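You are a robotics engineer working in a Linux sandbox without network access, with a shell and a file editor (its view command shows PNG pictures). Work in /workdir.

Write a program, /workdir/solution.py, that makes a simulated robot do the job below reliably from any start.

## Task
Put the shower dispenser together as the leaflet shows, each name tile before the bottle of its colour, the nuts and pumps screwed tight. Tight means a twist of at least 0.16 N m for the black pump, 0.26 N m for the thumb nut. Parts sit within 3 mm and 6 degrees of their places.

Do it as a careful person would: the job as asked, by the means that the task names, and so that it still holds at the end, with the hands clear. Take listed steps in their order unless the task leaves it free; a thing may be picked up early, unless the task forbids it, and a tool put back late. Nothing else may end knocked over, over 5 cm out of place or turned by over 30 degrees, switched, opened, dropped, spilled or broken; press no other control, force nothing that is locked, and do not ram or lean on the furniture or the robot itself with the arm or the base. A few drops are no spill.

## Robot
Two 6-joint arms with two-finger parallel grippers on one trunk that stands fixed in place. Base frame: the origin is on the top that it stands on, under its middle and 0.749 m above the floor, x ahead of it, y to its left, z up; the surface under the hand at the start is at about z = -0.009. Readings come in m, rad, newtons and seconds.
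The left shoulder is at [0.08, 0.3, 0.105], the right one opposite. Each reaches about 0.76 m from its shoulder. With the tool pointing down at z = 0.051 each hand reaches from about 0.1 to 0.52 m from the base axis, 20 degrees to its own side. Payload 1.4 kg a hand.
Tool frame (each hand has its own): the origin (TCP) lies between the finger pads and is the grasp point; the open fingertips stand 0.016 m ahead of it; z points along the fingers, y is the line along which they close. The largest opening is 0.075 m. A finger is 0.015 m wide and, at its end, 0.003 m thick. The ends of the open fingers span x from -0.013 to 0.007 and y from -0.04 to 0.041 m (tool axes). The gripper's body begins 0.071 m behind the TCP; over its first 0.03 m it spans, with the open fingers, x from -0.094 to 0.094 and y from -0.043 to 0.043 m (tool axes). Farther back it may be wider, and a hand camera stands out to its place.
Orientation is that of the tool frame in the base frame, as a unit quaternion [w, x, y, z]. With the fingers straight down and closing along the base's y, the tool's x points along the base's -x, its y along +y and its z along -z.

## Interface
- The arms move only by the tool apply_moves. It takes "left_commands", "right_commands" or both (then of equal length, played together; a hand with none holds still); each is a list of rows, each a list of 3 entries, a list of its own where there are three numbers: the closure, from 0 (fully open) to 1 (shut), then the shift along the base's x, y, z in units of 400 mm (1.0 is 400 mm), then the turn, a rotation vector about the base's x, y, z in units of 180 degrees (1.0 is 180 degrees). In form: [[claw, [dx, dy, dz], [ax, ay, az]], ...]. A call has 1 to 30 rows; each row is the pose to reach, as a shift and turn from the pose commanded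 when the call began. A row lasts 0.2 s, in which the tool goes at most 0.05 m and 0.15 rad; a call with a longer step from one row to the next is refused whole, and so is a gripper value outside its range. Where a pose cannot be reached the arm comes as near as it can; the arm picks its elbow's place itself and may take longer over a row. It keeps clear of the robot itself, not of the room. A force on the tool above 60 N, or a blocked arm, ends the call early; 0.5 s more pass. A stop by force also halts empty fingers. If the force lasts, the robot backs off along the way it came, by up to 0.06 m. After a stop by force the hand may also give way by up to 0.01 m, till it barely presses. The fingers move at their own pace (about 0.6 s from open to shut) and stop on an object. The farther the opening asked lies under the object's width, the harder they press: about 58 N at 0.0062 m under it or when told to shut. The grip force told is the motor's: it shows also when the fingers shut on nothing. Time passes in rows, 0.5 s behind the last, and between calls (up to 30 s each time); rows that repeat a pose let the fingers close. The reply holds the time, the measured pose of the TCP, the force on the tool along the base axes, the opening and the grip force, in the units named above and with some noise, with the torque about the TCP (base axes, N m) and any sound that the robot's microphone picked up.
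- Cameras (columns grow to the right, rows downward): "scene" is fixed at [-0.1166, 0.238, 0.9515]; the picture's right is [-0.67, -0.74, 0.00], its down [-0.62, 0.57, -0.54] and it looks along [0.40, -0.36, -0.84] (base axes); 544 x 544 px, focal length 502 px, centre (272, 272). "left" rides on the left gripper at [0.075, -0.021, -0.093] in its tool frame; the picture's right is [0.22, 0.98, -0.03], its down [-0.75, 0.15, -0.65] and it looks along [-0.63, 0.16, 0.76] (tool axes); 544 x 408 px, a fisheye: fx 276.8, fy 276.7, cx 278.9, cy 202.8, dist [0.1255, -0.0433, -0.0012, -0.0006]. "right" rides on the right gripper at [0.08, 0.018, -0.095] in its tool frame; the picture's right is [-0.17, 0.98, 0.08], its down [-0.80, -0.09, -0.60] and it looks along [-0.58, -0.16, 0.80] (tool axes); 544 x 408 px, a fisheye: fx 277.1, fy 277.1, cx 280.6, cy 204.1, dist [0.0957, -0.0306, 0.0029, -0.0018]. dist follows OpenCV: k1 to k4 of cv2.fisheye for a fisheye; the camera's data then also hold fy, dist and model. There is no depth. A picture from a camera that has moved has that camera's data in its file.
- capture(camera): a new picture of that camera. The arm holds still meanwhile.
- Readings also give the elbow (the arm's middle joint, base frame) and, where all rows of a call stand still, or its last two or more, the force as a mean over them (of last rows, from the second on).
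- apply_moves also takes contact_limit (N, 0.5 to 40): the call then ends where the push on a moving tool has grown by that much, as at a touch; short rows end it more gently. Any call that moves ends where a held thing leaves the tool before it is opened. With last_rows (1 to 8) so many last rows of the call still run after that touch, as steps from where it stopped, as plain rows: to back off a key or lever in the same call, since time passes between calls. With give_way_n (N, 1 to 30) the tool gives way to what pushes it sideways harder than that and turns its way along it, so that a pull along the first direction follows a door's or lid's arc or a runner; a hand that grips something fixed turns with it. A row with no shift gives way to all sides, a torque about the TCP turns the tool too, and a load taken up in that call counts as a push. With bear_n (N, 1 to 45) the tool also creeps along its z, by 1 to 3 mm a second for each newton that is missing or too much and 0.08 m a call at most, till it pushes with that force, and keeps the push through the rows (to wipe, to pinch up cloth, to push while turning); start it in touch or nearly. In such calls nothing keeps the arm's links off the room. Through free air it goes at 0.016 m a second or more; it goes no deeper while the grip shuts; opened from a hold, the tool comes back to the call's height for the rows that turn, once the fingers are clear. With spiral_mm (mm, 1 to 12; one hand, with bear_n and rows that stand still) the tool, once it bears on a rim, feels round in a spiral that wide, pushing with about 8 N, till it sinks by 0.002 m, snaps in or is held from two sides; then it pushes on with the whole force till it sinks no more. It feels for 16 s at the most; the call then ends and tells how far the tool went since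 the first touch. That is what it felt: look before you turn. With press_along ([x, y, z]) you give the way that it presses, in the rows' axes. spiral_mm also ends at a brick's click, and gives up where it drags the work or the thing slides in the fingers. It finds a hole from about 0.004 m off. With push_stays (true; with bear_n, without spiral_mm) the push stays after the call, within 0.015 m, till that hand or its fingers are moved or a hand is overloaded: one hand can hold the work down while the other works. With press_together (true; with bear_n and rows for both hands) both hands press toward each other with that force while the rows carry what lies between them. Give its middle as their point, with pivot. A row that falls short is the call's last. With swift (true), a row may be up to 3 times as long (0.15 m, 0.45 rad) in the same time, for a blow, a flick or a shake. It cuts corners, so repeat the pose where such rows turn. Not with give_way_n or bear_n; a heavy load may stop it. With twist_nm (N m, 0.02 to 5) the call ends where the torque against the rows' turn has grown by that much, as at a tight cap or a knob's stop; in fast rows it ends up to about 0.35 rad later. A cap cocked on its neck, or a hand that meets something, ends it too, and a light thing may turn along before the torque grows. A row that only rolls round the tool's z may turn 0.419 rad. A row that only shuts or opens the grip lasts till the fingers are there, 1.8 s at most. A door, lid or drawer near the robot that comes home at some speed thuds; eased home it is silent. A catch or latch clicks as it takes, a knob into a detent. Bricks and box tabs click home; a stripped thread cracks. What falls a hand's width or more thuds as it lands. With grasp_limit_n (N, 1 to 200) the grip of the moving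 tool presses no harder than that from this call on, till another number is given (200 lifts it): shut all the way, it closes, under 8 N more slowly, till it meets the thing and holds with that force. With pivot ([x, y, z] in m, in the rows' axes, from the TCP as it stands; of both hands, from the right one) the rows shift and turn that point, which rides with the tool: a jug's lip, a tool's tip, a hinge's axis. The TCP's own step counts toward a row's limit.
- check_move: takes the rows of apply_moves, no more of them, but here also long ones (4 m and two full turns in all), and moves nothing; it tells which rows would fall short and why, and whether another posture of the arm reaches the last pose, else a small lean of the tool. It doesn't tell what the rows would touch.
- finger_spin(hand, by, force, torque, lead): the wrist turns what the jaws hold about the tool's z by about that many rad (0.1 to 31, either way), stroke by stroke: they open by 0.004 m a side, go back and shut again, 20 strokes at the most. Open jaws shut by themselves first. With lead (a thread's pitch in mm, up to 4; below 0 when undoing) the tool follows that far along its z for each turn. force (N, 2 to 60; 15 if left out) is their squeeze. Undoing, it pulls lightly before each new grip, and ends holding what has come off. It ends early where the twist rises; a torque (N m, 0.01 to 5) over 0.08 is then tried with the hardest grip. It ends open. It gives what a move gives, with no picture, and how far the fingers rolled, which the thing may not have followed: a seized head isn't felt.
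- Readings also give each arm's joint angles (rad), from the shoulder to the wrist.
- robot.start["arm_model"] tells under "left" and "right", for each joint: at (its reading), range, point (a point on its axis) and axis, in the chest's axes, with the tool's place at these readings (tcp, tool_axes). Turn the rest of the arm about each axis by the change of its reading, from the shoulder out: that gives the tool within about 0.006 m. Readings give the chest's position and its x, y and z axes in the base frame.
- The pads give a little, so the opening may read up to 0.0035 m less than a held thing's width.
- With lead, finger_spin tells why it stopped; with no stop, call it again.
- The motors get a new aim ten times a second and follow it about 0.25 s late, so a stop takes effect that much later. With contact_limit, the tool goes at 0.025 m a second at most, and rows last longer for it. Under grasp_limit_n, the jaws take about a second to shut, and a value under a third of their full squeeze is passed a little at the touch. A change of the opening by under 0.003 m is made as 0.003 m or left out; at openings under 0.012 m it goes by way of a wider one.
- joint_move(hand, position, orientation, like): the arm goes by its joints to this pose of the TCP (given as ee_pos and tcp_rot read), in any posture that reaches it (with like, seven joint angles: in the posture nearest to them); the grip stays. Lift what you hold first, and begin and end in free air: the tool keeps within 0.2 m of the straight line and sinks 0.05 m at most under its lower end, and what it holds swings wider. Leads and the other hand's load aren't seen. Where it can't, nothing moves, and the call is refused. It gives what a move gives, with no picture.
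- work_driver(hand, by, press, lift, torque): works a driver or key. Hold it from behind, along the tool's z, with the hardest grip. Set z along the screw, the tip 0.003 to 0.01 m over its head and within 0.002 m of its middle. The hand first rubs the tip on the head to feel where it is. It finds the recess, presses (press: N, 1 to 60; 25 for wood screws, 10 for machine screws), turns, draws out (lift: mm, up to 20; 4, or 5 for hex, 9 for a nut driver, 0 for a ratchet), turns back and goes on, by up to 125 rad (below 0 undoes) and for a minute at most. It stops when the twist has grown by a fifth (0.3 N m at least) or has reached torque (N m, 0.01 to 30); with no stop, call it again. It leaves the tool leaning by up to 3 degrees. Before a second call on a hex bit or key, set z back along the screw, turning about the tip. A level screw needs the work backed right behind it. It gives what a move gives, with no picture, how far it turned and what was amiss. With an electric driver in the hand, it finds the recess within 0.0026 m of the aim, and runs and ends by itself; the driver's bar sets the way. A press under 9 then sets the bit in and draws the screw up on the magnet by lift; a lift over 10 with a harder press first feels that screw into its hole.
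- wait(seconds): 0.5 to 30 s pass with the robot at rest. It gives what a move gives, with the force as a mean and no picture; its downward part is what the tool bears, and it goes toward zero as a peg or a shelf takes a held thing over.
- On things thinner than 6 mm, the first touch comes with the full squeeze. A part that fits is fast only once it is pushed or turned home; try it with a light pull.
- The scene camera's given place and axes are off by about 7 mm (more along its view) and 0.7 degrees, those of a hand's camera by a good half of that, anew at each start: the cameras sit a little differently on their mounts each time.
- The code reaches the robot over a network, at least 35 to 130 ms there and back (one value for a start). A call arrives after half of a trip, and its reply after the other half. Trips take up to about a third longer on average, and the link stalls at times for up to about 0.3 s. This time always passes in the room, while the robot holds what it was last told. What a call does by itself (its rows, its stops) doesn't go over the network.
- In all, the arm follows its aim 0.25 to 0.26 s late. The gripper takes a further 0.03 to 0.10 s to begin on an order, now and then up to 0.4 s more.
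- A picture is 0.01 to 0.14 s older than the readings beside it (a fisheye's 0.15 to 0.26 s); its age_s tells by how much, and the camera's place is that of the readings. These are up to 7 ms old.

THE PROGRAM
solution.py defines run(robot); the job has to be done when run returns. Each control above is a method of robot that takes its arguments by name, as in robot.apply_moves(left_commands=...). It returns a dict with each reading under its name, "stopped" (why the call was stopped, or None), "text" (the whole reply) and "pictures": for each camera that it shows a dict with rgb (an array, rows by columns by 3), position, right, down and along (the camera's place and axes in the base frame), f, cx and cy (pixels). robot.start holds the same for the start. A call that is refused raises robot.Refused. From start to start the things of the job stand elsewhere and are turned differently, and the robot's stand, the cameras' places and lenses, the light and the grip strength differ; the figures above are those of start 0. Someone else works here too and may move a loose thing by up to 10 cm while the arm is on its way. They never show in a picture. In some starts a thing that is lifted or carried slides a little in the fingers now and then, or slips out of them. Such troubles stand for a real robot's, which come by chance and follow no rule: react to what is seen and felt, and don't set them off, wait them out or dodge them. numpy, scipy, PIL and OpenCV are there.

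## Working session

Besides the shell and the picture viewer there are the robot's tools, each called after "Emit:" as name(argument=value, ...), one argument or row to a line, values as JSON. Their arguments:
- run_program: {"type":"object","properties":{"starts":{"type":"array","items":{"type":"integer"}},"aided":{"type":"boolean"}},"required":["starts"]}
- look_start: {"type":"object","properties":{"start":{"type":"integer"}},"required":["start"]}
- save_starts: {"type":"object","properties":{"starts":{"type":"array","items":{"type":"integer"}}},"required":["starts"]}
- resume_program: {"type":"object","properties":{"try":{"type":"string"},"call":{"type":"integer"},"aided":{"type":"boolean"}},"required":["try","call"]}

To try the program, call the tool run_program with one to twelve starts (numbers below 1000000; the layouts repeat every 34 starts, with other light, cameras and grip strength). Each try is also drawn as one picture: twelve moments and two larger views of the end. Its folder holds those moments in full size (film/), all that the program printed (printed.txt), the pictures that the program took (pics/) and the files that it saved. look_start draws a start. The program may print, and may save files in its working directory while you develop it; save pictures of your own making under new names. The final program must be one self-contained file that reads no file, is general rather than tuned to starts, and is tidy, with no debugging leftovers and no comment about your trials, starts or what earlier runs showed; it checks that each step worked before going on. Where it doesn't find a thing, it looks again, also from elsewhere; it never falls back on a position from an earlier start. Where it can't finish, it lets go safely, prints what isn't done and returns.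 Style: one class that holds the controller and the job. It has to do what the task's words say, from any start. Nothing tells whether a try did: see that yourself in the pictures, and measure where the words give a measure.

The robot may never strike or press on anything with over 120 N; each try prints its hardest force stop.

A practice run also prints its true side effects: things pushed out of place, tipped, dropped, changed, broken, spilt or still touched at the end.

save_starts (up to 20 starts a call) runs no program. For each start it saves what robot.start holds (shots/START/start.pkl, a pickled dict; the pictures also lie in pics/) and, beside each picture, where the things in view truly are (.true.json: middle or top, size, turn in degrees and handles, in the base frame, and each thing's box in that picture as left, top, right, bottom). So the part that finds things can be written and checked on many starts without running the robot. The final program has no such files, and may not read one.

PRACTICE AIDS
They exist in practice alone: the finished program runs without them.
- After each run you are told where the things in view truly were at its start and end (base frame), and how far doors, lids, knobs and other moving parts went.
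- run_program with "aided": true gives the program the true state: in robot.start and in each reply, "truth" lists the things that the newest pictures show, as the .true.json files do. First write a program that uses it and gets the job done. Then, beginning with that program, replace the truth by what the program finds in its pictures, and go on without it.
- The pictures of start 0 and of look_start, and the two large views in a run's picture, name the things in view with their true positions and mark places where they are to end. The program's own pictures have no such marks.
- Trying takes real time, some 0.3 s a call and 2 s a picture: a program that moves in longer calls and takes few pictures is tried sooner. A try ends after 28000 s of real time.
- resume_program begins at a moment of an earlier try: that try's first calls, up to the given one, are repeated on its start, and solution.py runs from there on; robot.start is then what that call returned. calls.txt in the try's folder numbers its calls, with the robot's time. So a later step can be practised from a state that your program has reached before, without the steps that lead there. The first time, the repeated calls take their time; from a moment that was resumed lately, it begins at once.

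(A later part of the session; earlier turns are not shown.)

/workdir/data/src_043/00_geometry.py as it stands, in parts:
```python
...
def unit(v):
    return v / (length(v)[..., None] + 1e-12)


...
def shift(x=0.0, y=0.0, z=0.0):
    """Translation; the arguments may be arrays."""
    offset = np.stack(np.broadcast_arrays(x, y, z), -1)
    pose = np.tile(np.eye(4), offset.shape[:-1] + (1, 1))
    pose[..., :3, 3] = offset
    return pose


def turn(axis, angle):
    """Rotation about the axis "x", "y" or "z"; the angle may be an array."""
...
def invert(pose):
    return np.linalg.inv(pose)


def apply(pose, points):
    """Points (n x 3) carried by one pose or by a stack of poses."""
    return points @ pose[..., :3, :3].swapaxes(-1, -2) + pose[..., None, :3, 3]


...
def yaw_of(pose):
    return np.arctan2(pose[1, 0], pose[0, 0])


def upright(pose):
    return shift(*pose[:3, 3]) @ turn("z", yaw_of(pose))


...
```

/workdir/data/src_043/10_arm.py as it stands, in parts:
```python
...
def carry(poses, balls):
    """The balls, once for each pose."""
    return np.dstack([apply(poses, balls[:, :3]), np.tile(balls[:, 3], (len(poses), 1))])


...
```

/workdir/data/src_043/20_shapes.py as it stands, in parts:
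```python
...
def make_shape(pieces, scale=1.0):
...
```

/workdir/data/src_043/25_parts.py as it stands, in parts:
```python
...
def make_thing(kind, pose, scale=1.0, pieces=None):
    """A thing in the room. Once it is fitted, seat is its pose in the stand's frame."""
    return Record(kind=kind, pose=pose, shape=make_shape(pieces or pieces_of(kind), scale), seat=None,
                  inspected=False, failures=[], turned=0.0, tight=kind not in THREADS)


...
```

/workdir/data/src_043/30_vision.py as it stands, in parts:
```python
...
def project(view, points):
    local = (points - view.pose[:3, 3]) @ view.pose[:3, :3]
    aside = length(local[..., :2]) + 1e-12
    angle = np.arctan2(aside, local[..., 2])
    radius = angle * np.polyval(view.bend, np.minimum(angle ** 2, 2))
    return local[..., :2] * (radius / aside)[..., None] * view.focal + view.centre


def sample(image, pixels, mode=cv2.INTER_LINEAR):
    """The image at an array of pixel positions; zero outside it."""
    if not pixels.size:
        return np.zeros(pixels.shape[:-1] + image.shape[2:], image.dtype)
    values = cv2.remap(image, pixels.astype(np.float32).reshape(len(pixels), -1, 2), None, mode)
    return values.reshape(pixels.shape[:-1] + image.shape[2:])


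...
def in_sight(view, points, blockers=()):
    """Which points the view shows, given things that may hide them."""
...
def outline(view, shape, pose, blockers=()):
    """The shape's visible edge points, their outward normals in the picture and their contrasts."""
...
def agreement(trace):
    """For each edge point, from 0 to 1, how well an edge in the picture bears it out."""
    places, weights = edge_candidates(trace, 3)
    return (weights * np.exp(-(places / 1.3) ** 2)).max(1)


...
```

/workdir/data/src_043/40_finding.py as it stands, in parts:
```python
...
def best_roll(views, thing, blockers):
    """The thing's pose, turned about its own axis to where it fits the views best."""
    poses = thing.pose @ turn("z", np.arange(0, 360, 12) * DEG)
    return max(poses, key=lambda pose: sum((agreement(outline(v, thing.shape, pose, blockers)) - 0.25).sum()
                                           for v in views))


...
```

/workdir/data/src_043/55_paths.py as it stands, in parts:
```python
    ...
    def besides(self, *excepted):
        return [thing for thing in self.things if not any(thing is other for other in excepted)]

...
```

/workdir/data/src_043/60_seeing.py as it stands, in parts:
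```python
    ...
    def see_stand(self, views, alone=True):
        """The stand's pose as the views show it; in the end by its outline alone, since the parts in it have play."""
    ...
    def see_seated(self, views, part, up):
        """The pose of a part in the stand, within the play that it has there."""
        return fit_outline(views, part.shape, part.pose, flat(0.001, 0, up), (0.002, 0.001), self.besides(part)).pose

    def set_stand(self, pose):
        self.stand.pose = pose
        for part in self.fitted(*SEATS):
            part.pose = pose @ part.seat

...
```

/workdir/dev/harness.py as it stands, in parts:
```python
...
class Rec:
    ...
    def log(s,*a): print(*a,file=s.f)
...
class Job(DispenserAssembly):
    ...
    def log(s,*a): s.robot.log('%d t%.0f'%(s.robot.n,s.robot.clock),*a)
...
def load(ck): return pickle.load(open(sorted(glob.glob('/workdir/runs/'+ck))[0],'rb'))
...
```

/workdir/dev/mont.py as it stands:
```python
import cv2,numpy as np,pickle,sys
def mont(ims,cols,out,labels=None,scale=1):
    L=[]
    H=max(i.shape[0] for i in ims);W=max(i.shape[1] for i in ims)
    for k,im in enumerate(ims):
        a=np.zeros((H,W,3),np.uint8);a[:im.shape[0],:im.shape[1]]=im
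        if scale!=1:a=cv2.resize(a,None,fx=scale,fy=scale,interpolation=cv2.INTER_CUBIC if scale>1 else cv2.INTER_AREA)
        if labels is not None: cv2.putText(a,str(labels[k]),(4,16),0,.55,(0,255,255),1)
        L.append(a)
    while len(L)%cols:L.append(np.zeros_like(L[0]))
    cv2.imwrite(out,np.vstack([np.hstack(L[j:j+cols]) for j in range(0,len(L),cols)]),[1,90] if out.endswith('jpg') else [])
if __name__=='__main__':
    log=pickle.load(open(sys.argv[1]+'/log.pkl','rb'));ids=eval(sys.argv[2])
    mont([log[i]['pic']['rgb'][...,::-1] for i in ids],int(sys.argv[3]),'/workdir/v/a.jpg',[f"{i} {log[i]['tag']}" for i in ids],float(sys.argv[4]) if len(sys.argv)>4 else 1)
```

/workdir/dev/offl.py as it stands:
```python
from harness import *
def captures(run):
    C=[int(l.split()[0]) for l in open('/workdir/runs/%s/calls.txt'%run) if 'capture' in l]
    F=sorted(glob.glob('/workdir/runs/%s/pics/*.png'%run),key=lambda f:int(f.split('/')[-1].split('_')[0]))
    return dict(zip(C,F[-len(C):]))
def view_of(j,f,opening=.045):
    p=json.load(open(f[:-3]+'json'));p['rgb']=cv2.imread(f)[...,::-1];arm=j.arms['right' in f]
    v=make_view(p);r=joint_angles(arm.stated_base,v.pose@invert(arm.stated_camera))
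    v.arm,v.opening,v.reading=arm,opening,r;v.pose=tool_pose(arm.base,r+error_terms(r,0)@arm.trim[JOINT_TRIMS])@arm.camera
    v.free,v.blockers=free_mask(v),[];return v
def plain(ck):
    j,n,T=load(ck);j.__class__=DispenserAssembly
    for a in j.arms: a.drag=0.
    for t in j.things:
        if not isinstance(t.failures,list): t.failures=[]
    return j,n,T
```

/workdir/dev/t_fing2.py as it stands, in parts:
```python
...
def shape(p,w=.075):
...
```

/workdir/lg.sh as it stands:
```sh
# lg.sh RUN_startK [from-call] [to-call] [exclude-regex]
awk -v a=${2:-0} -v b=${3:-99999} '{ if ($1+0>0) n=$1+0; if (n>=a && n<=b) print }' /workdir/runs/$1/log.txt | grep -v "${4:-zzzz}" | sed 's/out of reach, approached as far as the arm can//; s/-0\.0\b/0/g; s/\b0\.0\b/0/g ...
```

```bash
cd /workdir && ./lg.sh 043_start78 1582 1680 "held\|width" | cut -c1-130; grep -A22 "^def best_roll" src/40_finding.py; cd dev && python - <<'E'
from offl import *
from mont import mont
C=captures('043_start78');K=[k for k in C if 1590<k<1705];print(K)
mont([cv2.imread('../runs/043_start78/o_%d_stand.jpg'%k) for k in (1595,1606)]+[gam(cv2.resize(cv2.imread(C[k]),None,fx=1.5,fy=1.5)) for k in K if 1610<k<1620 or 1657<k<1670],2,'/workdir/v/a.jpg')
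E
```

```text
1582 t3528 stroke pump 0.26  black pump (5 6) foot 49 yaw 142 tilt 0
1582 t3528 take pump left cost 16.6 lean -36 w33 [0.333 0.322 0.143] angle 36
1585 t3533 stand1 0.71 n258 [0.6 0.2 -0.6 | 0.2 0 0.2] z 1.9
1585 t3533 settle 0 [0.8 0.5 3.1 | -0.3 -0.3 -0.3] -> [0.8 0.5 3.1 | -0.3 -0.3 -0.3]
1587 t3537 settle 1 [-1.6 -0.5 1.1 | 0.1 -0.3 0] -> [-0.8 -0.2 -0.2 | 0.3 -0.1 -0.2]
1591 t3544 stroke pump 0.36  black pump (8 2) foot 48 yaw 107 tilt 0
1591 t3544 take pump left cost 14.2 lean -80 w33 [0.333 0.322 0.143] angle 72
1595 t3556 stand1 0.26 n116 [1.0 -0.7 1.1 | -0.2 -0.1 0.5] z 3.1
1596 t3558 settle 1 [10.0 -1.5 -1.9 | 0 -0.1 -0.7] -> [1.9 0.8 -3.3 | 0.6 0.1 -0.4]
1598 t3562 settle 1 [1.4 -1.7 -0.8 | 0.1 0.2 -0.5] -> [0.7 -0.1 0.2 | 0.1 0 0]
   MOVED dispenser stand (0.307, 0.241, 0.069) [0.311, 0.241, 0.071] call 1600
1602 t3573 stroke pump 0.55  black pump (4 -7) foot 48 yaw 36 tilt 0
1602 t3573 take pump left cost 8.3 lean -36 w33 [0.323 0.323 0.147] angle 96
1606 t3583 stand1 0.20 n138 [1.8 0.9 -6.0 | 0.2 0.1 -0.7] z 1.0
1608 t3586 settle 2 [-9.6 0.6 5.7 | -0.3 -0.4 1.0] -> [-1.3 0 0.7 | 0.7 0.4 0]
1609 t3588 settle 0 [-0.4 -0.1 -0.8 | -0.2 0.2 0.3] -> [-0.4 -0.1 -0.8 | -0.2 0.2 0.3]
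1613 t3600 stroke pump 0.82  black pump (-7 -3) foot 47 yaw -60 tilt 0
1613 t3600 take pump left cost 12.3 lean -60 w33 [0.335 0.323 0.141] angle 60
1616 t3607 stand1 0.66 n177 [-0.2 -1.6 1.2 | 0.1 0 0.1] z 3.3
1616 t3607 settle 0 [-0.1 0.7 0 | -0.3 0 -0.6] -> [-0.1 0.7 0 | -0.3 0 -0.6]
1621 t3615 settle 4 [-1.4 -0.2 -0.2 | 0 0.2 -0.3] -> [-0.8 -0.9 -0.7 | -0.3 0.1 -0.3]
1625 t3624 stroke pump 0.98  black pump (-5 7) foot 46 yaw 219 tilt 0
1625 t3624 take pump left cost 8.7 lean -36 w33 [0.335 0.321 0.142] angle 108
1629 t3635 stand1 0.75 n99 [0.1 0.8 -1.1 | -0.2 -0.1 -0.3] z 2.1
1629 t3635 settle 0 [0.5 -1.0 2.1 | 0.3 -0.2 0.3] -> [0.5 -1.0 2.1 | 0.3 -0.2 0.3]
1630 t3638 settle 0 [-0.7 -0.5 -0.5 | -0.1 0 -0.1] -> [-0.7 -0.5 -0.5 | -0.1 0 -0.1]
1634 t3649 stroke pump 1.28  black pump (8 3) foot 45 yaw 111 tilt 0
1634 t3649 take pump left cost 22.1 lean -36 w33 [0.335 0.322 0.139] angle 36
1637 t3654 stand1 0.75 n290 [0.9 0.4 0.2 | 0.2 0 0.6] z 2.4
1637 t3654 settle 0 [0.2 -1.2 2.3 | -0.3 -0.3 -0.5] -> [0.2 -1.2 2.3 | -0.3 -0.3 -0.5]
1638 t3656 settle 0 [0.5 -0.7 1.6 | 0 -0.3 -0.1] -> [0.5 -0.7 1.6 | 0 -0.3 -0.1]
1642 t3664 stroke pump 1.38  black pump (7 -2) foot 45 yaw 76 tilt 0
1642 t3664 take pump left cost 14.8 lean -48 w33 [0.335 0.322 0.139] angle 108
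1646 t3676 stand1 0.72 n107 [-0.1 -0.1 -0.3 | -0.3 -0.1 -0.5] z 2.1
1646 t3676 settle 0 [0.2 -1.2 2.7 | 0 -0.5 0.3] -> [0.2 -1.2 2.7 | 0 -0.5 0.3]
1651 t3684 settle 4 [-2.0 -0.9 0.8 | -0.1 -0.4 0.2] -> [0 -0.7 0.3 | 0.2 -0.1 -0.4]
1657 t3698 stroke pump 1.67 RESISTED black pump (-4 -6) foot 44 yaw -29 tilt 0
1657 t3698 take pump left cost 4.9 lean -36 w33 [0.336 0.323 0.138] angle 72
1660 t3706 stand1 0.75 n131 [0.1 -0.9 -0.1 | 0.1 0.2 0.2] z 2.0
1669 t3718 settle 9 [0.1 1.9 8.9 | 0.8 -1.2 -0.8] -> [0 2.7 8.5 | 2.1 0.6 1.3]
   MOVED dispenser stand (0.308, 0.241, 0.069) [0.331, 0.242, 0.084] call 1670
1679 t3734 settle 9 [31.6 -3.6 49.5 | 0.5 -12.8 -1.0] -> [44.8 -4.5 52.5 | 1.8 -17.2 -1.7]
   MOVED dispenser stand (0.338, 0.242, 0.086) [0.309, 0.242, 0.069] call 1680
1680 t3737 MISHAP pump something keeps the fingers from the pump @ advance screw stroke take
def best_roll(views, thing, blockers):
    """The thing's pose, turned about its own axis to where it fits the views best."""
    poses = thing.pose @ turn("z", np.arange(0, 360, 12) * DEG)
    return max(poses, key=lambda pose: sum((agreement(outline(v, thing.shape, pose, blockers)) - 0.25).sum()
                                           for v in views))


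def colours_at(views, points, blockers):
    seen = [sample(view.rgb, project(view, points))[in_sight(view, points, blockers)] for view in views]
    return np.vstack(seen + [(0, 0, 0)]) + 3.0


def name_up(views, tile, blockers):
    """The pose of a tile that lies flat, turned round if its lettering is not in its upper half."""
    stripes = np.linspace((-0.7, 1, 0), (0.7, 1, 0), 9) + np.outer((0.26, 0.5, 0.74), Z)[:, None]
    low, middle, high = (colours_at(views, apply(tile.pose, s * tile.shape.high), blockers).mean() for s in stripes)
    turned = abs(low - middle) > abs(high - middle)
    return tile.pose @ shift(z=tile.shape.high[2] * turned) @ turn("y", np.pi * turned)


def boss_down(views, nut, blockers):
    """The pose of a nut that lies on a face, turned over if its hole is seen on top of the boss."""
    poses = [nut.pose, nut.pose @ shift(z=2 * nut.shape.solids[0, 2]) @ turn("x", np.pi)]
[1595, 1606, 1616, 1629, 1637, 1646, 1660, 1682, 1684, 1686, 1688, 1691]
```

View /workdir/v/a.jpg

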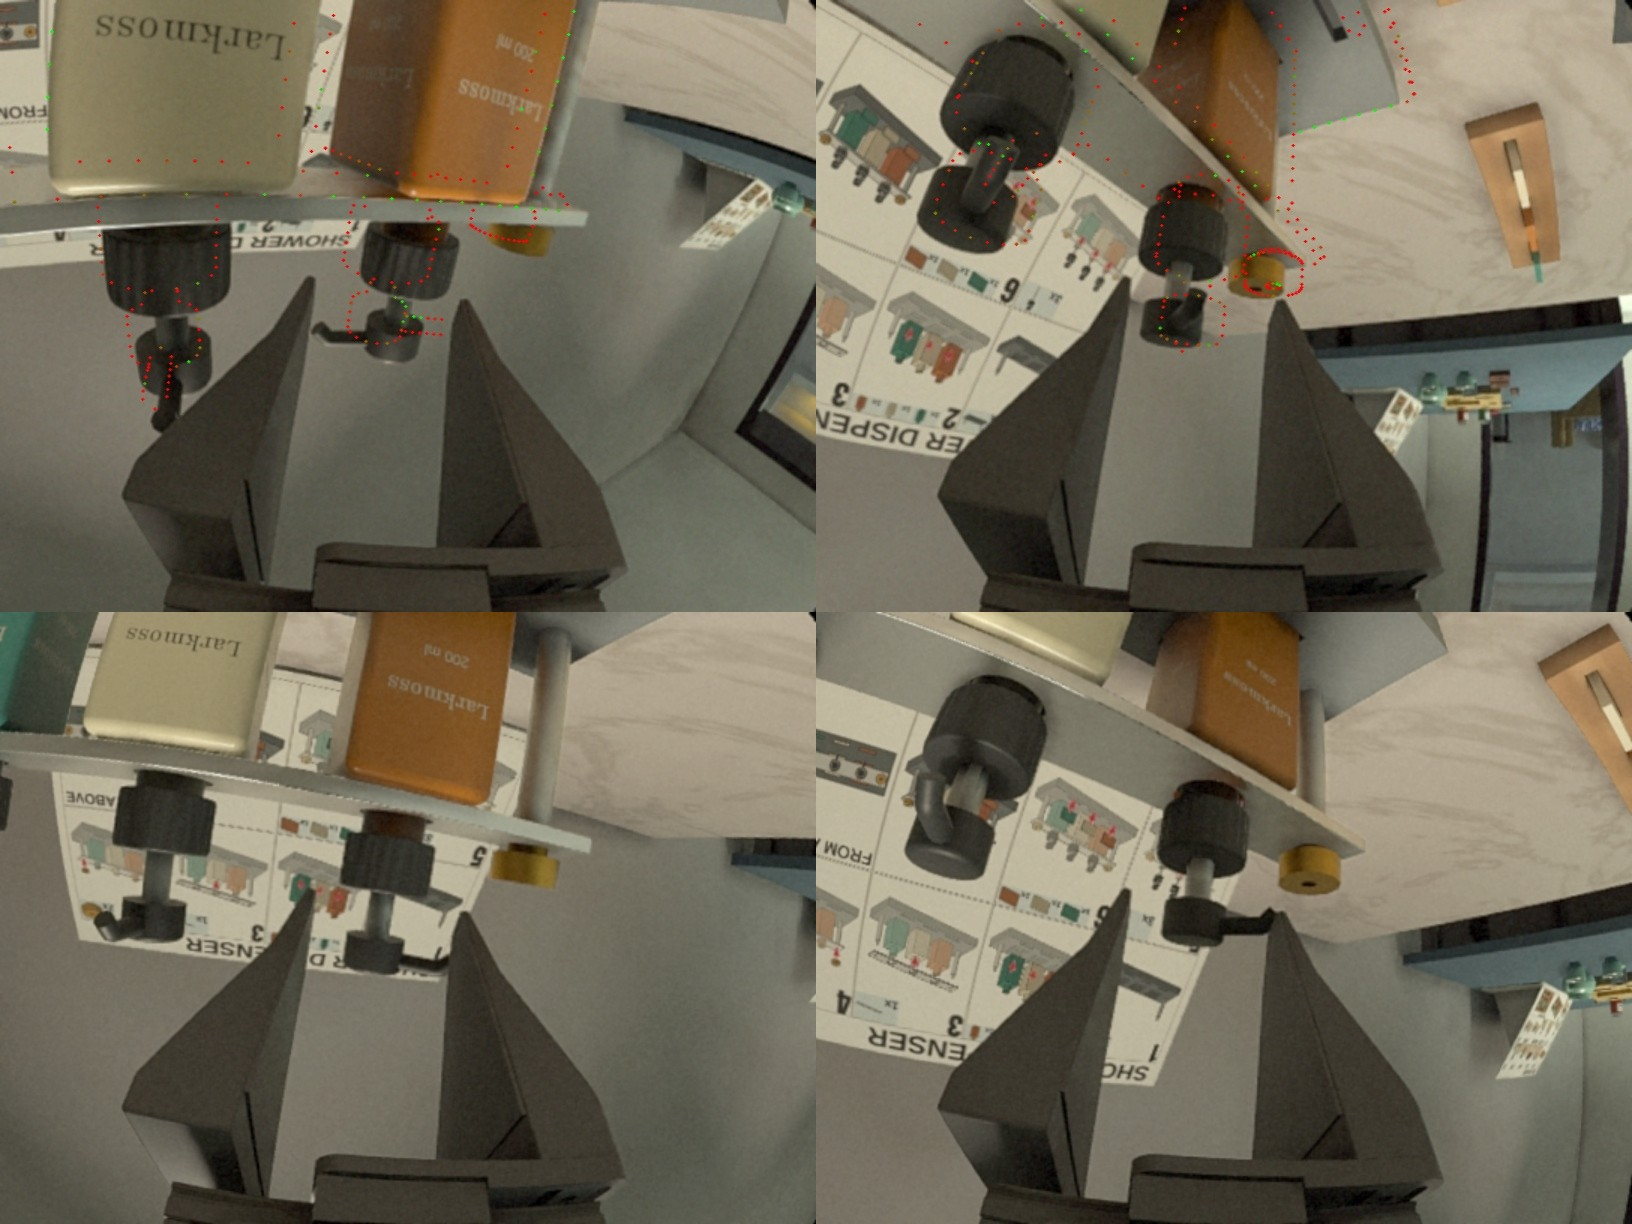

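```bash
cd /workdir
cd dev && cat > t_noz0.py <<'E'
from offl import *
D=[]
for d in sorted(glob.glob('/workdir/runs/043_start*')):
    run=d.split('/')[-1];C=captures(run);j=None;yaw=None
    for l in open(d+'/log.txt'):
        if not l[0].isdigit(): continue
        n=int(l.split()[0])
        if 'TAKE pump' in l and 'spot' not in l:
            j,_,_=plain('%s/ck_%04d_take.pkl'%(run,n));part=j.extra.part;part.seat=upright(j.extra.seat);z0=part.seat[2,3];D.append([])
        if j is None: continue
        if 'stroke pump' in l: part.seat[2,3]=z0-.0065*j.scale*min(float(l.split()[4])/2,1)
        if ('SEATED black' in l or 'stroke pump' in l) and 'yaw' in l: yaw=float(l.split('yaw')[1].split()[0])-90
        K=[c for c in C if c<=n][-2:] if 'SEATED black' in l else [c for c in C if c>n][:1] if 'take pump' in l else []
        if K:
            V=[view_of(j,C[c],.045) for c in K]
            try: j.set_stand(j.see_stand(V))
            except RuntimeError: continue
            pose=j.see_seated(V,part,.001);pose=shift(*pose[:3,3])@turn('z',yaw_of(j.stand.pose)+yaw*DEG)
            D[-1].append((run,n,[C[c] for c in K],[v.pose for v in V],pose,j.stand.pose.copy(),'%s/ck_%04d_take.pkl'%(run,max(int(k.split('ck_')[1][:4]) for k in glob.glob(d+'/ck_*_take.pkl') if int(k.split('ck_')[1][:4])<n))))
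pickle.dump(D,open('../data/noz.pkl','wb'));print(len(D),sum(map(len,D)))
E
time python t_noz0.py
cat > t_noz.py <<'E'
from offl import *
D=pickle.load(open('../data/noz.pkl','rb'))
def items():
    for G in D:
        if not G: continue
        j,_,_=plain(G[0][6]);part=j.extra.part;out=[]
        part.shape=make_thing('pump',None,j.scale).shape
        for run,n,F,P,pose,stand,_ in G:
            V=[view_of(j,f,.045) for f in F];j.set_stand(stand);part.pose=pose
            yield G,run,n,j,part,V
if __name__=='__main__':
    last=None
    for G,run,n,j,part,V in items():
        if G is not last: print('\n',run,n,end=': ');last=G
        e=yaw_of(invert(part.pose)@best_roll(V,part,j.besides(part)))/DEG
        print(('[%.0f]' if len(V)>1 else '%.0f')%e,end=' ')
E
time python t_noz.py
```

```text
38 435

 043_start68 1044: [0] 24 -0 -120 0 -72 0 156 72 -60 96 [0] 
 043_start68 1217: [-0] -60 0 -0 -108 -144 -72 48 180 12 -12 [-0] 
 043_start68 1388: [0] -36 0 -168 0 -36 -0 132 180 60 60 12 -0 [0] 
 043_start69 1303: [0] -24 -12 168 -168 24 -0 144 168 [0] 
 043_start69 1475: [0] -48 -24 156 144 0 96 -168 108 [0] 
 043_start69 1754: [-0] 12 0 0 180 12 -12 -168 -168 0 [0] 
 043_start70 1043: [-0] -96 -12 168 180 72 0 156 -144 168 [-0] 
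 043_start70 1217: [-0] -108 0 -144 -132 -36 96 180 -132 [-0] 
 043_start70 1384: [-0] -24 -12 120 -12 36 -12 132 -168 -168 [-0] 
 043_start71 1154: [-0] -96 132 -84 -0 -144 -84 72 -84 108 -24 [-0] 
 043_start71 1331: [-0] 132 0 168 108 -0 0 -84 144 120 -84 -156 [-0] 
 043_start71 1527: [-0] -48 0 132 -12 72 -0 -120 -24 72 0 48 [-0] 
 043_start72 1074: [-0] -12 -0 -156 -0 0 144 180 156 168 [-0] 
 043_start72 1229: [0] -96 96 168 -84 0 -0 -156 180 -72 0 [0] 
 043_start72 1414: [-0] -0 -0 -96 -72 0 120 0 0 168 180 -168 [0] 
 043_start73 1048: [-0] 144 12 -168 -132 -48 -84 36 156 -72 0 [-0] 
 043_start73 1206: [0] -168 180 12 84 156 0 0 -156 168 [0] 
 043_start73 1396: [0] 180 24 120 -72 -0 -108 132 -0 -12 120 132 [0] 
 043_start74 936: [-0] -96 60 -156 12 108 -0 -0 180 -48 24 36 [0] 
 043_start74 1128: [0] -0 12 -168 180 -12 0 156 0 -24 36 24 [-0] 
 043_start74 1337: [-0] -120 24 72 180 -72 -0 108 -0 84 60 60 [0] 
 043_start75 870: [-12] -0 12 -168 -0 -0 0 -144 120 48 -0 [0] 
 043_start75 1035: [0] -48 0 -156 180 -0 0 12 168 0 -0 12 [-0] 
 043_start75 1372: [0] -0 0 -120 0 84 -0 -144 -0 72 12 -0 [0] 
 043_start76 952: [0] 72 12 -120 0 -168 0 -156 108 84 -0 [-0] 
 043_start76 1121: [0] -60 12 156 -84 0 168 180 -60 -72 [-0] 
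 043_start76 1293: [0] 48 0 156 -0 -0 0 -168 0 36 48 [-0] 
 043_start77 1120: [0] 12 0 -48 -0 36 0 -144 0 48 12 [0] 
 043_start77 1301: [-0] 48 -72 -132 168 0 12 -144 -0 -48 [0] 
 043_start77 1486: [0] 72 0 -84 0 -0 -0 -108 0 72 -24 [0] 
 043_start78 921: [-0] -12 -0 180 180 -12 -12 -132 156 -120 96 [-0] 
 043_start78 1103: [0] 12 72 168 -60 0 120 168 96 132 [0] 
 043_start78 1573: [0] 120 132 108 180 -0 156 -12 -168 -0 -0 -12 -0 -168 [-0] 
 043_start79 871: [-0] 36 0 168 0 -144 -132 180 -0 -12 0 -36 [0] 
 043_start79 1086: [-0] 156 0 -144 -84 156 -96 0 108 60 -0 [0] 
 043_start79 1277: [0] 36 0 -144 -12 -0 0 -144 -12 24 0 -0 0 [-0] 
real	0m56.820s
user	0m54.413s
sys	0m1.444s

real	0m33.048s
user	0m31.953s
sys	0m1.051s
```

```bash
cd /workdir/dev && cat > t_noz2.py <<'E'
from t_noz import *
R=np.random.default_rng(0);S=[]
for G,run,n,j,part,V in items():
    B=j.besides(part);off=R.uniform(-2,2);A=(np.arange(0,360,4)+off)*DEG;poses=part.pose@turn('z',A)
    edge=np.array([sum((agreement(outline(v,part.shape,p,B))-.25).sum() for v in V) for p in poses]) if len(V)>1 else None
    P=np.linspace((.013,0,.0413),(.026,0,.0413),5)*j.scale
    W=np.array([apply(p,P) for p in poses]);dark=[]
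    for v in V:
        g=sample(v.rgb,project(v,W)).astype(float);seen=in_sight(v,W.reshape(-1,3),B).reshape(W.shape[:2])
        ref=sample(v.rgb,project(v,apply(part.pose,np.array([(0,0,.04),(0,0,.01)])*j.scale))).astype(float)
        dark.append((g,seen,ref))
    S.append((id(G),run,n,A,edge,dark))
pickle.dump(S,open('../data/noz2.pkl','wb'))
E
time python t_noz2.py; python - <<'E'
import pickle,numpy as np
S=pickle.load(open('/workdir/data/noz2.pkl','rb'));w=lambda a:(np.degrees(a)+180)%360-180
for step in (3,2,1):
    for k in range(step):
        E=np.array([w(A[k::step][e[k::step].argmax()]) for _,_,_,A,e,_ in S if e is not None]);print(step,k,(abs(E)>13).sum(),len(E),E[abs(E)>13].round())
E
```

```text
3 0 0 72 []
3 1 19 72 [-115.   41.  -90.   16. -174.   15. -139.   30.   16.   74. -117.  -19.
  -79.  162.   17.  -42.  162.   40.   16.]
3 2 33 72 [ -18.   20.  -42.  -99.  -17. -126. -160.  -15.   21. -158.  -76.  -17.
  -17. -162.   68.  -64.   19.   20.   90.   19.  -15.   55.   92.  162.
   43. -174.  -17.   18.  -29.   43.  163.  116.  165.]
2 0 0 72 []
2 1 12 72 [  20.   13.  -14.  -13.   68.   30.   74. -117.   13.   92.  116.  165.]
1 0 0 72 []
real	0m28.654s
user	0m27.592s
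sys	0m1.035s
```

```bash
cd /workdir && cat src/20_shapes.py | sed -n 1,90p; grep -n "best_roll" src/*.py; grep -A16 "^def poses_by_darkness" src/40_finding.py
```

```text
# ---------------------------------------------------------------- shapes
# A piece is a pair (solids, edges).
# A solid is a row: centre, half sizes, and 0 for a box, 2 for a cylinder along z or 3 for a ball.
# An edge sample is a row: point, tangent (anticlockwise round its face), normal of
# its face, normal of the face beyond, rounding radius, and the colour weights by
# which the inside stands out from the outside (zero if that isn't known).

ANY, DARK, LIGHT, YELLOW = (0, 0, 0), (-0.58, -0.58, -0.58), (0.58, 0.58, 0.58), (0.7, 0.35, -1.05)


def edge_rows(points, tangent, face, beyond, rounding, contrast):
    columns = [np.broadcast_to(c, points.shape) for c in (points, tangent, face, beyond)]
    return np.c_[np.hstack(columns), np.full(len(points), rounding), np.broadcast_to(contrast, points.shape)]


def line(start, end, face, beyond, step, rounding=0.0, contrast=ANY):
    start, end = np.asarray(start, float), np.asarray(end, float)
    count = max(1, round(length(end - start) / step))
    points = start + (np.arange(count)[:, None] + 0.5) / count * (end - start)
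    return edge_rows(points, unit(end - start), face, beyond, rounding, contrast)


def rim(centre, radius, facing=1, contrast=DARK, flat=True, count=16):
    """A circle that faces up or down: a hole in a face (flat) or a cylinder's end."""
    radial = turn("z", np.arange(count) * 2 * np.pi / count)[:, :3, 0]
    points, face, tangent = centre + radius * radial, facing * Z, np.cross(facing * Z, radial)
    edges = edge_rows(points, tangent, face, face if flat else radial, 0, contrast)
    if not flat:
        edges = np.r_[edges, edge_rows(points, -tangent, radial, face, 0, contrast)]
    return np.zeros((0, 7)), edges


def recess(centre, size_x, size_y, step, contrast=DARK):
    """The rim of a rectangular recess in a face that looks up."""
    corners = centre + np.array([(1, 1, 0), (-1, 1, 0), (-1, -1, 0), (1, -1, 0)]) * [size_x / 2, size_y / 2, 0]
    return np.zeros((0, 7)), np.vstack([line(corners[i - 1], corners[i], Z, Z, step, 0, contrast) for i in range(4)])


def box(centre, size, step, rounding=0.0, contrast=ANY):
    half = np.array(size) / 2
    edges = []
    for face, beyond in itertools.permutations([X, Y, Z, -X, -Y, -Z], 2):
        along = np.cross(face, beyond) * (half - rounding)
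        if along.any():
            middle = centre + (face + beyond) * (half - rounding)
            edges.append(line(middle - along, middle + along, face, beyond, step, rounding, contrast))
    return np.array([[*centre, *half, 0]]), np.vstack(edges)


def cylinder(x, y, bottom, top, radius, step, contrast=ANY, ends=(1, -1), count=16):
    low, high = np.array([x, y, bottom]), np.array([x, y, top])
    edges = [line(a, b, 0 * Z, 0 * Z, step, radius, contrast) for a, b in ((low, high), (high, low))]
    edges += [rim(high if end > 0 else low, radius, end, contrast, False, count)[1] for end in ends]
    return np.array([[*(low + high) / 2, radius, radius, (top - bottom) / 2, 2]]), np.vstack(edges)


def cluster(balls):
    return np.c_[balls[:, [0, 1, 2, 3, 3, 3]], np.full(len(balls), 3)], np.zeros((0, 16))


def make_shape(pieces, scale=1.0):
    solids, edges = (np.vstack(rows) for rows in zip(*pieces))
    solids[:, :6] *= scale
    edges[:, [0, 1, 2, 12]] *= scale
    low, high = (solids[:, :3] - solids[:, 3:6]).min(0), (solids[:, :3] + solids[:, 3:6]).max(0)
    return Record(solids=solids, edges=edges, low=low, high=high, centre=(low + high) / 2,
                  radius=length(high - low) / 2)


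def moved(shape, offset):
    """The shape as a piece of a larger one."""
    return shape.solids + np.r_[offset, np.zeros(4)], shape.edges + np.r_[offset, np.zeros(13)]


def centre_of(thing):
    return thing.pose[:3, :3] @ thing.shape.centre + thing.pose[:3, 3]


def corners_of(thing):
    """The eight corners of each of the thing's solids."""
    signs = np.array(grid(*[(-1, 1)] * 3)).T
    return apply(thing.pose, thing.shape.solids[:, None, :3] + signs * thing.shape.solids[:, None, 3:6])


def distance_to(solids, points):
    """Signed distance of points from the solids."""
    nearest = np.full(len(points), np.inf)
    for solid in solids:
        outside, curved = np.abs(points - solid[:3]) - solid[3:6], int(solid[6])
        if curved:
src/40_finding.py:140:def best_roll(views, thing, blockers):
src/60_seeing.py:69:                fit = fit_outline(views, thing.shape, best_roll(views, thing, blockers), spread, reaches, blockers)
src/70_handling.py:230:                    nozzle = yaw_of(invert(self.stand.pose) @ best_roll(views, part, self.besides(part)))
def poses_by_darkness(views, shape, rest, yaws, area, blockers, count):
    """The like for a black thing: its first solid lies on one of the darkest spots, and all turns are tried."""
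    darkness = -cv2.GaussianBlur(mosaic(views, rest[2, 3], blockers).max(-1), (0, 0), 3) * area
    for i, j in peaks_of(darkness, count):
        poses = shift(MAP_X[i], MAP_Y[j]) @ turn("z", np.arange(*yaws, 0.26)) @ rest @ shift(*-shape.solids[0, :3])
        near = best_views(views, Record(shape=shape, pose=poses[0]), blockers, 5)
        yield max((fit_outline(near, shape, pose, flat(0.004, 0.15, 0.003, 0.1), (0.008, 0.005), blockers)
                   for pose in poses), key=lambda fit: fit.share).pose


def shows(view, thing, blockers):
    return len(outline(view, thing.shape, thing.pose, blockers).points) > 10


def best_views(views, thing, blockers, count=7):
    """The views that show most of the thing from nearby."""
    points = apply(thing.pose, thing.shape.edges[::9, :3])
```

```bash
cd /workdir/dev && sed -n 90,120p ../src/20_shapes.py && cat > t_noz3.py <<'E'
from t_noz import *
def scores(views,thing,blockers):
    solids,edges=thing.shape.solids,thing.shape.edges
    edges,turns=edges[(edges[:,12]>0)&edges[:,:2].any(1)],turn('z',np.arange(0,360,3)*DEG)
    shape=make_shape([(solids[solids[:,6]>0],np.vstack([np.c_[edges[:,:12]@np.kron(np.eye(4),t[:3,:3].T),edges[:,12:]] for t in turns]))])
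    traces=[outline(view,shape,thing.pose,blockers) for view in views]
    return [sum(np.bincount(t.index//len(edges),agreement(t) if k else None,len(turns)) for t in traces) for k in (1,0)]
R=np.random.default_rng(0);S=[]
for G,run,n,j,part,V in items():
    B=j.besides(part);off=R.uniform(-180,180);A=(np.arange(0,360,3)+off)*DEG;part.pose=part.pose@turn('z',off*DEG)
    part.pose=j.see_seated(V,part,.001)
    a,c=scores(V,part,B)
    W=carry(part.pose@turn('z',np.arange(0,360,3)*DEG),np.c_[np.linspace((.013,0,.0413),(.026,0,.0413),5)*j.scale,np.zeros(5)])[...,:3];dark=[]
    for v in V:
        g=sample(v.rgb,project(v,W)).astype(float);seen=in_sight(v,W.reshape(-1,3),B).reshape(W.shape[:2])
        dark.append((g.max(-1)/np.median(v.rgb.max(-1)[v.free>0]),seen))
    S.append((id(G),run,n,A,a,c,dark))
pickle.dump(S,open('../data/noz2.pkl','wb'))
E
time python t_noz3.py; cat > t_x.py <<'E'
import pickle,numpy as np
S=pickle.load(open('/workdir/data/noz2.pkl','rb'));w=lambda a:(np.degrees(a)+180)%360-180
for base in (.25,.35,.45):
  for k in (0,2,5):
    for nv in (2,1):
        E=[];M=[]
        for _,_,_,A,a,c,dark in S:
            if len(dark)!=nv: continue
            s=a-base*c-k*sum((np.clip((g-.5)/.3,0,1)*seen).sum(1) for g,seen in dark);E.append(w(A[s.argmax()]));M.append(s[abs(w(A))<10].max()-s[abs(w(A))>20].max())
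        E=np.array(E);print(base,k,nv,(abs(E)>13).sum(),len(E),np.percentile(M,[0,5,50]).round(1),end='   |  ')
    print()
E
python t_x.py
```

```text
        if curved:
            outside = np.c_[length(points[:, :curved] - solid[:curved]) - solid[3], outside[:, curved:]]
        nearest = np.minimum(nearest, length(np.maximum(outside, 0)) + np.minimum(outside.max(1), 0))
    return nearest


def clearance(balls, thing):
    """For each row of balls (x, y, z, radius), its distance from the thing, if that is under 0.04."""
    shape, distance = thing.shape, np.full(balls.shape[:2], 0.04)
    local = (balls[..., :3] - thing.pose[:3, 3]) @ thing.pose[:3, :3]
    outside = np.abs(local - shape.centre) - (shape.high - shape.centre)
    near = np.maximum(np.maximum(outside[..., 0], outside[..., 1]), outside[..., 2]) < balls[..., 3] + 0.04
    if near.any():
        distance[near] = distance_to(shape.solids, local[near]) - balls[near, 3]
    return distance.min(1)


def hidden_by(shape, pose, eye, points, margin):
    """Which points the shape, grown by the margin, hides from the eye."""
    origin = (eye - pose[:3, 3]) @ pose[:3, :3] - shape.solids[:, :3]
    ray = ((points - eye) @ pose[:3, :3] + 1e-9)[:, None]
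    half = np.maximum(shape.solids[:, 3:6] + margin, 1e-4)
    middle, spread = -origin / ray, np.abs(half / ray)
    enter, leave = (middle - spread).max(-1), (middle + spread).min(-1)
    square = dot(ray[..., :2], ray[..., :2])
    middle = -dot(ray[..., :2], origin[:, :2]) / square
    spread = middle ** 2 - (dot(origin[:, :2], origin[:, :2]) - half[:, 0] ** 2) / square
    spread = np.where(shape.solids[:, 6] > 0, np.sqrt(np.maximum(spread, 0)), np.inf)
    enter, leave = np.maximum(enter, middle - spread), np.minimum(leave, middle + spread)
    reached = np.minimum(leave, enter + 5 * max(margin, 0) / length(ray))
    return ((enter < leave) & (leave > 0) & (reached < 1)).any(1)
0.25 0 2 0 72 [ 1.8  5.1 11.4]   |  0.25 0 1 213 363 [-7.  -3.8 -0.5]   |  
0.25 2 2 0 72 [ 3.3  8.7 15.7]   |  0.25 2 1 175 363 [-7.  -3.8  0.4]   |  
0.25 5 2 1 72 [-1.5  7.2 19.9]   |  0.25 5 1 161 363 [-7.  -3.8  0.6]   |  
0.35 0 2 0 72 [ 1.8  4.7 11.3]   |  0.35 0 1 229 363 [-6.4 -3.7 -0.6]   |  
0.35 2 2 0 72 [ 2.5  8.2 15.7]   |  0.35 2 1 195 363 [-6.4 -3.4 -0.1]   |  
0.35 5 2 1 72 [-2.3  7.2 19.9]   |  0.35 5 1 191 363 [-7.  -3.4 -0. ]   |  
0.45 0 2 0 72 [ 1.7  4.  11.3]   |  0.45 0 1 243 363 [-5.8 -3.9 -0.8]   |  
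0.45 2 2 0 72 [ 1.7  7.5 15.7]   |  0.45 2 1 217 363 [-6.4 -3.9 -0.4]   |  
0.45 5 2 1 72 [-3.1  6.5 20. ]   |  0.45 5 1 208 363 [-8.  -3.9 -0.3]   |  
real	0m23.159s
user	0m21.649s
sys	0m1.341s
```

```bash
cd /workdir/dev && cat ed.py && cat > t_x.py <<'E'
from t_noz import *
from mont import mont
I=[]
for G,run,n,j,part,V in items():
    v=V[0];way=unit(v.pose[:3,3]-apply(part.pose,.04*Z)[0])
    if abs(way@part.pose[:3,1])>.93 and len(I)<12 and in_sight(v,apply(part.pose,np.array([(.036,0,.04)])),[]).all():
        c=project(v,apply(part.pose,.03*Z))[0].astype(int);k=5
        im=gam(cv2.resize(cv2.getRectSubPix(np.ascontiguousarray(v.rgb[...,::-1]),(141,101),tuple(map(float,c))),None,fx=k,fy=k,interpolation=cv2.INTER_CUBIC))
        for p in outline(v,part.shape,part.pose,[]).pixels: cv2.circle(im,tuple(np.round((p-c+(70.5,50.5))*k).astype(int)),2,(0,255,0),-1)
        I.append(im)
print(len(I));mont(I[:6],3,'/workdir/v/a.jpg',None,.7)
E
python t_x.py
```

```text
def sub(f,a,b):
    f='/workdir/src/'+f+'.py' if '/' not in f else f
    s=open(f).read();assert s.count(a)==1,(f,a,s.count(a));open(f,'w').write(s.replace(a,b))
def meth(f,name,new):
    """replace a method or function by new text"""
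    import re
    f='/workdir/src/'+f+'.py' if '/' not in f else f
    s=open(f).read();m=re.search(r'^( *)def %s\('%name,s,re.M);assert m,name
    e=re.search(r'^ {0,%d}\S'%len(m.group(1)),s[m.end():].split('\n',1)[1],re.M)
    end=len(s) if not e else s.index('\n',m.end())+1+e.start()
    old=s[m.start():end];tail=old[len(old.rstrip('\n')):]
    open(f,'w').write(s[:m.start()]+(new.strip('\n')+tail if new else '')+s[end:])
1
```

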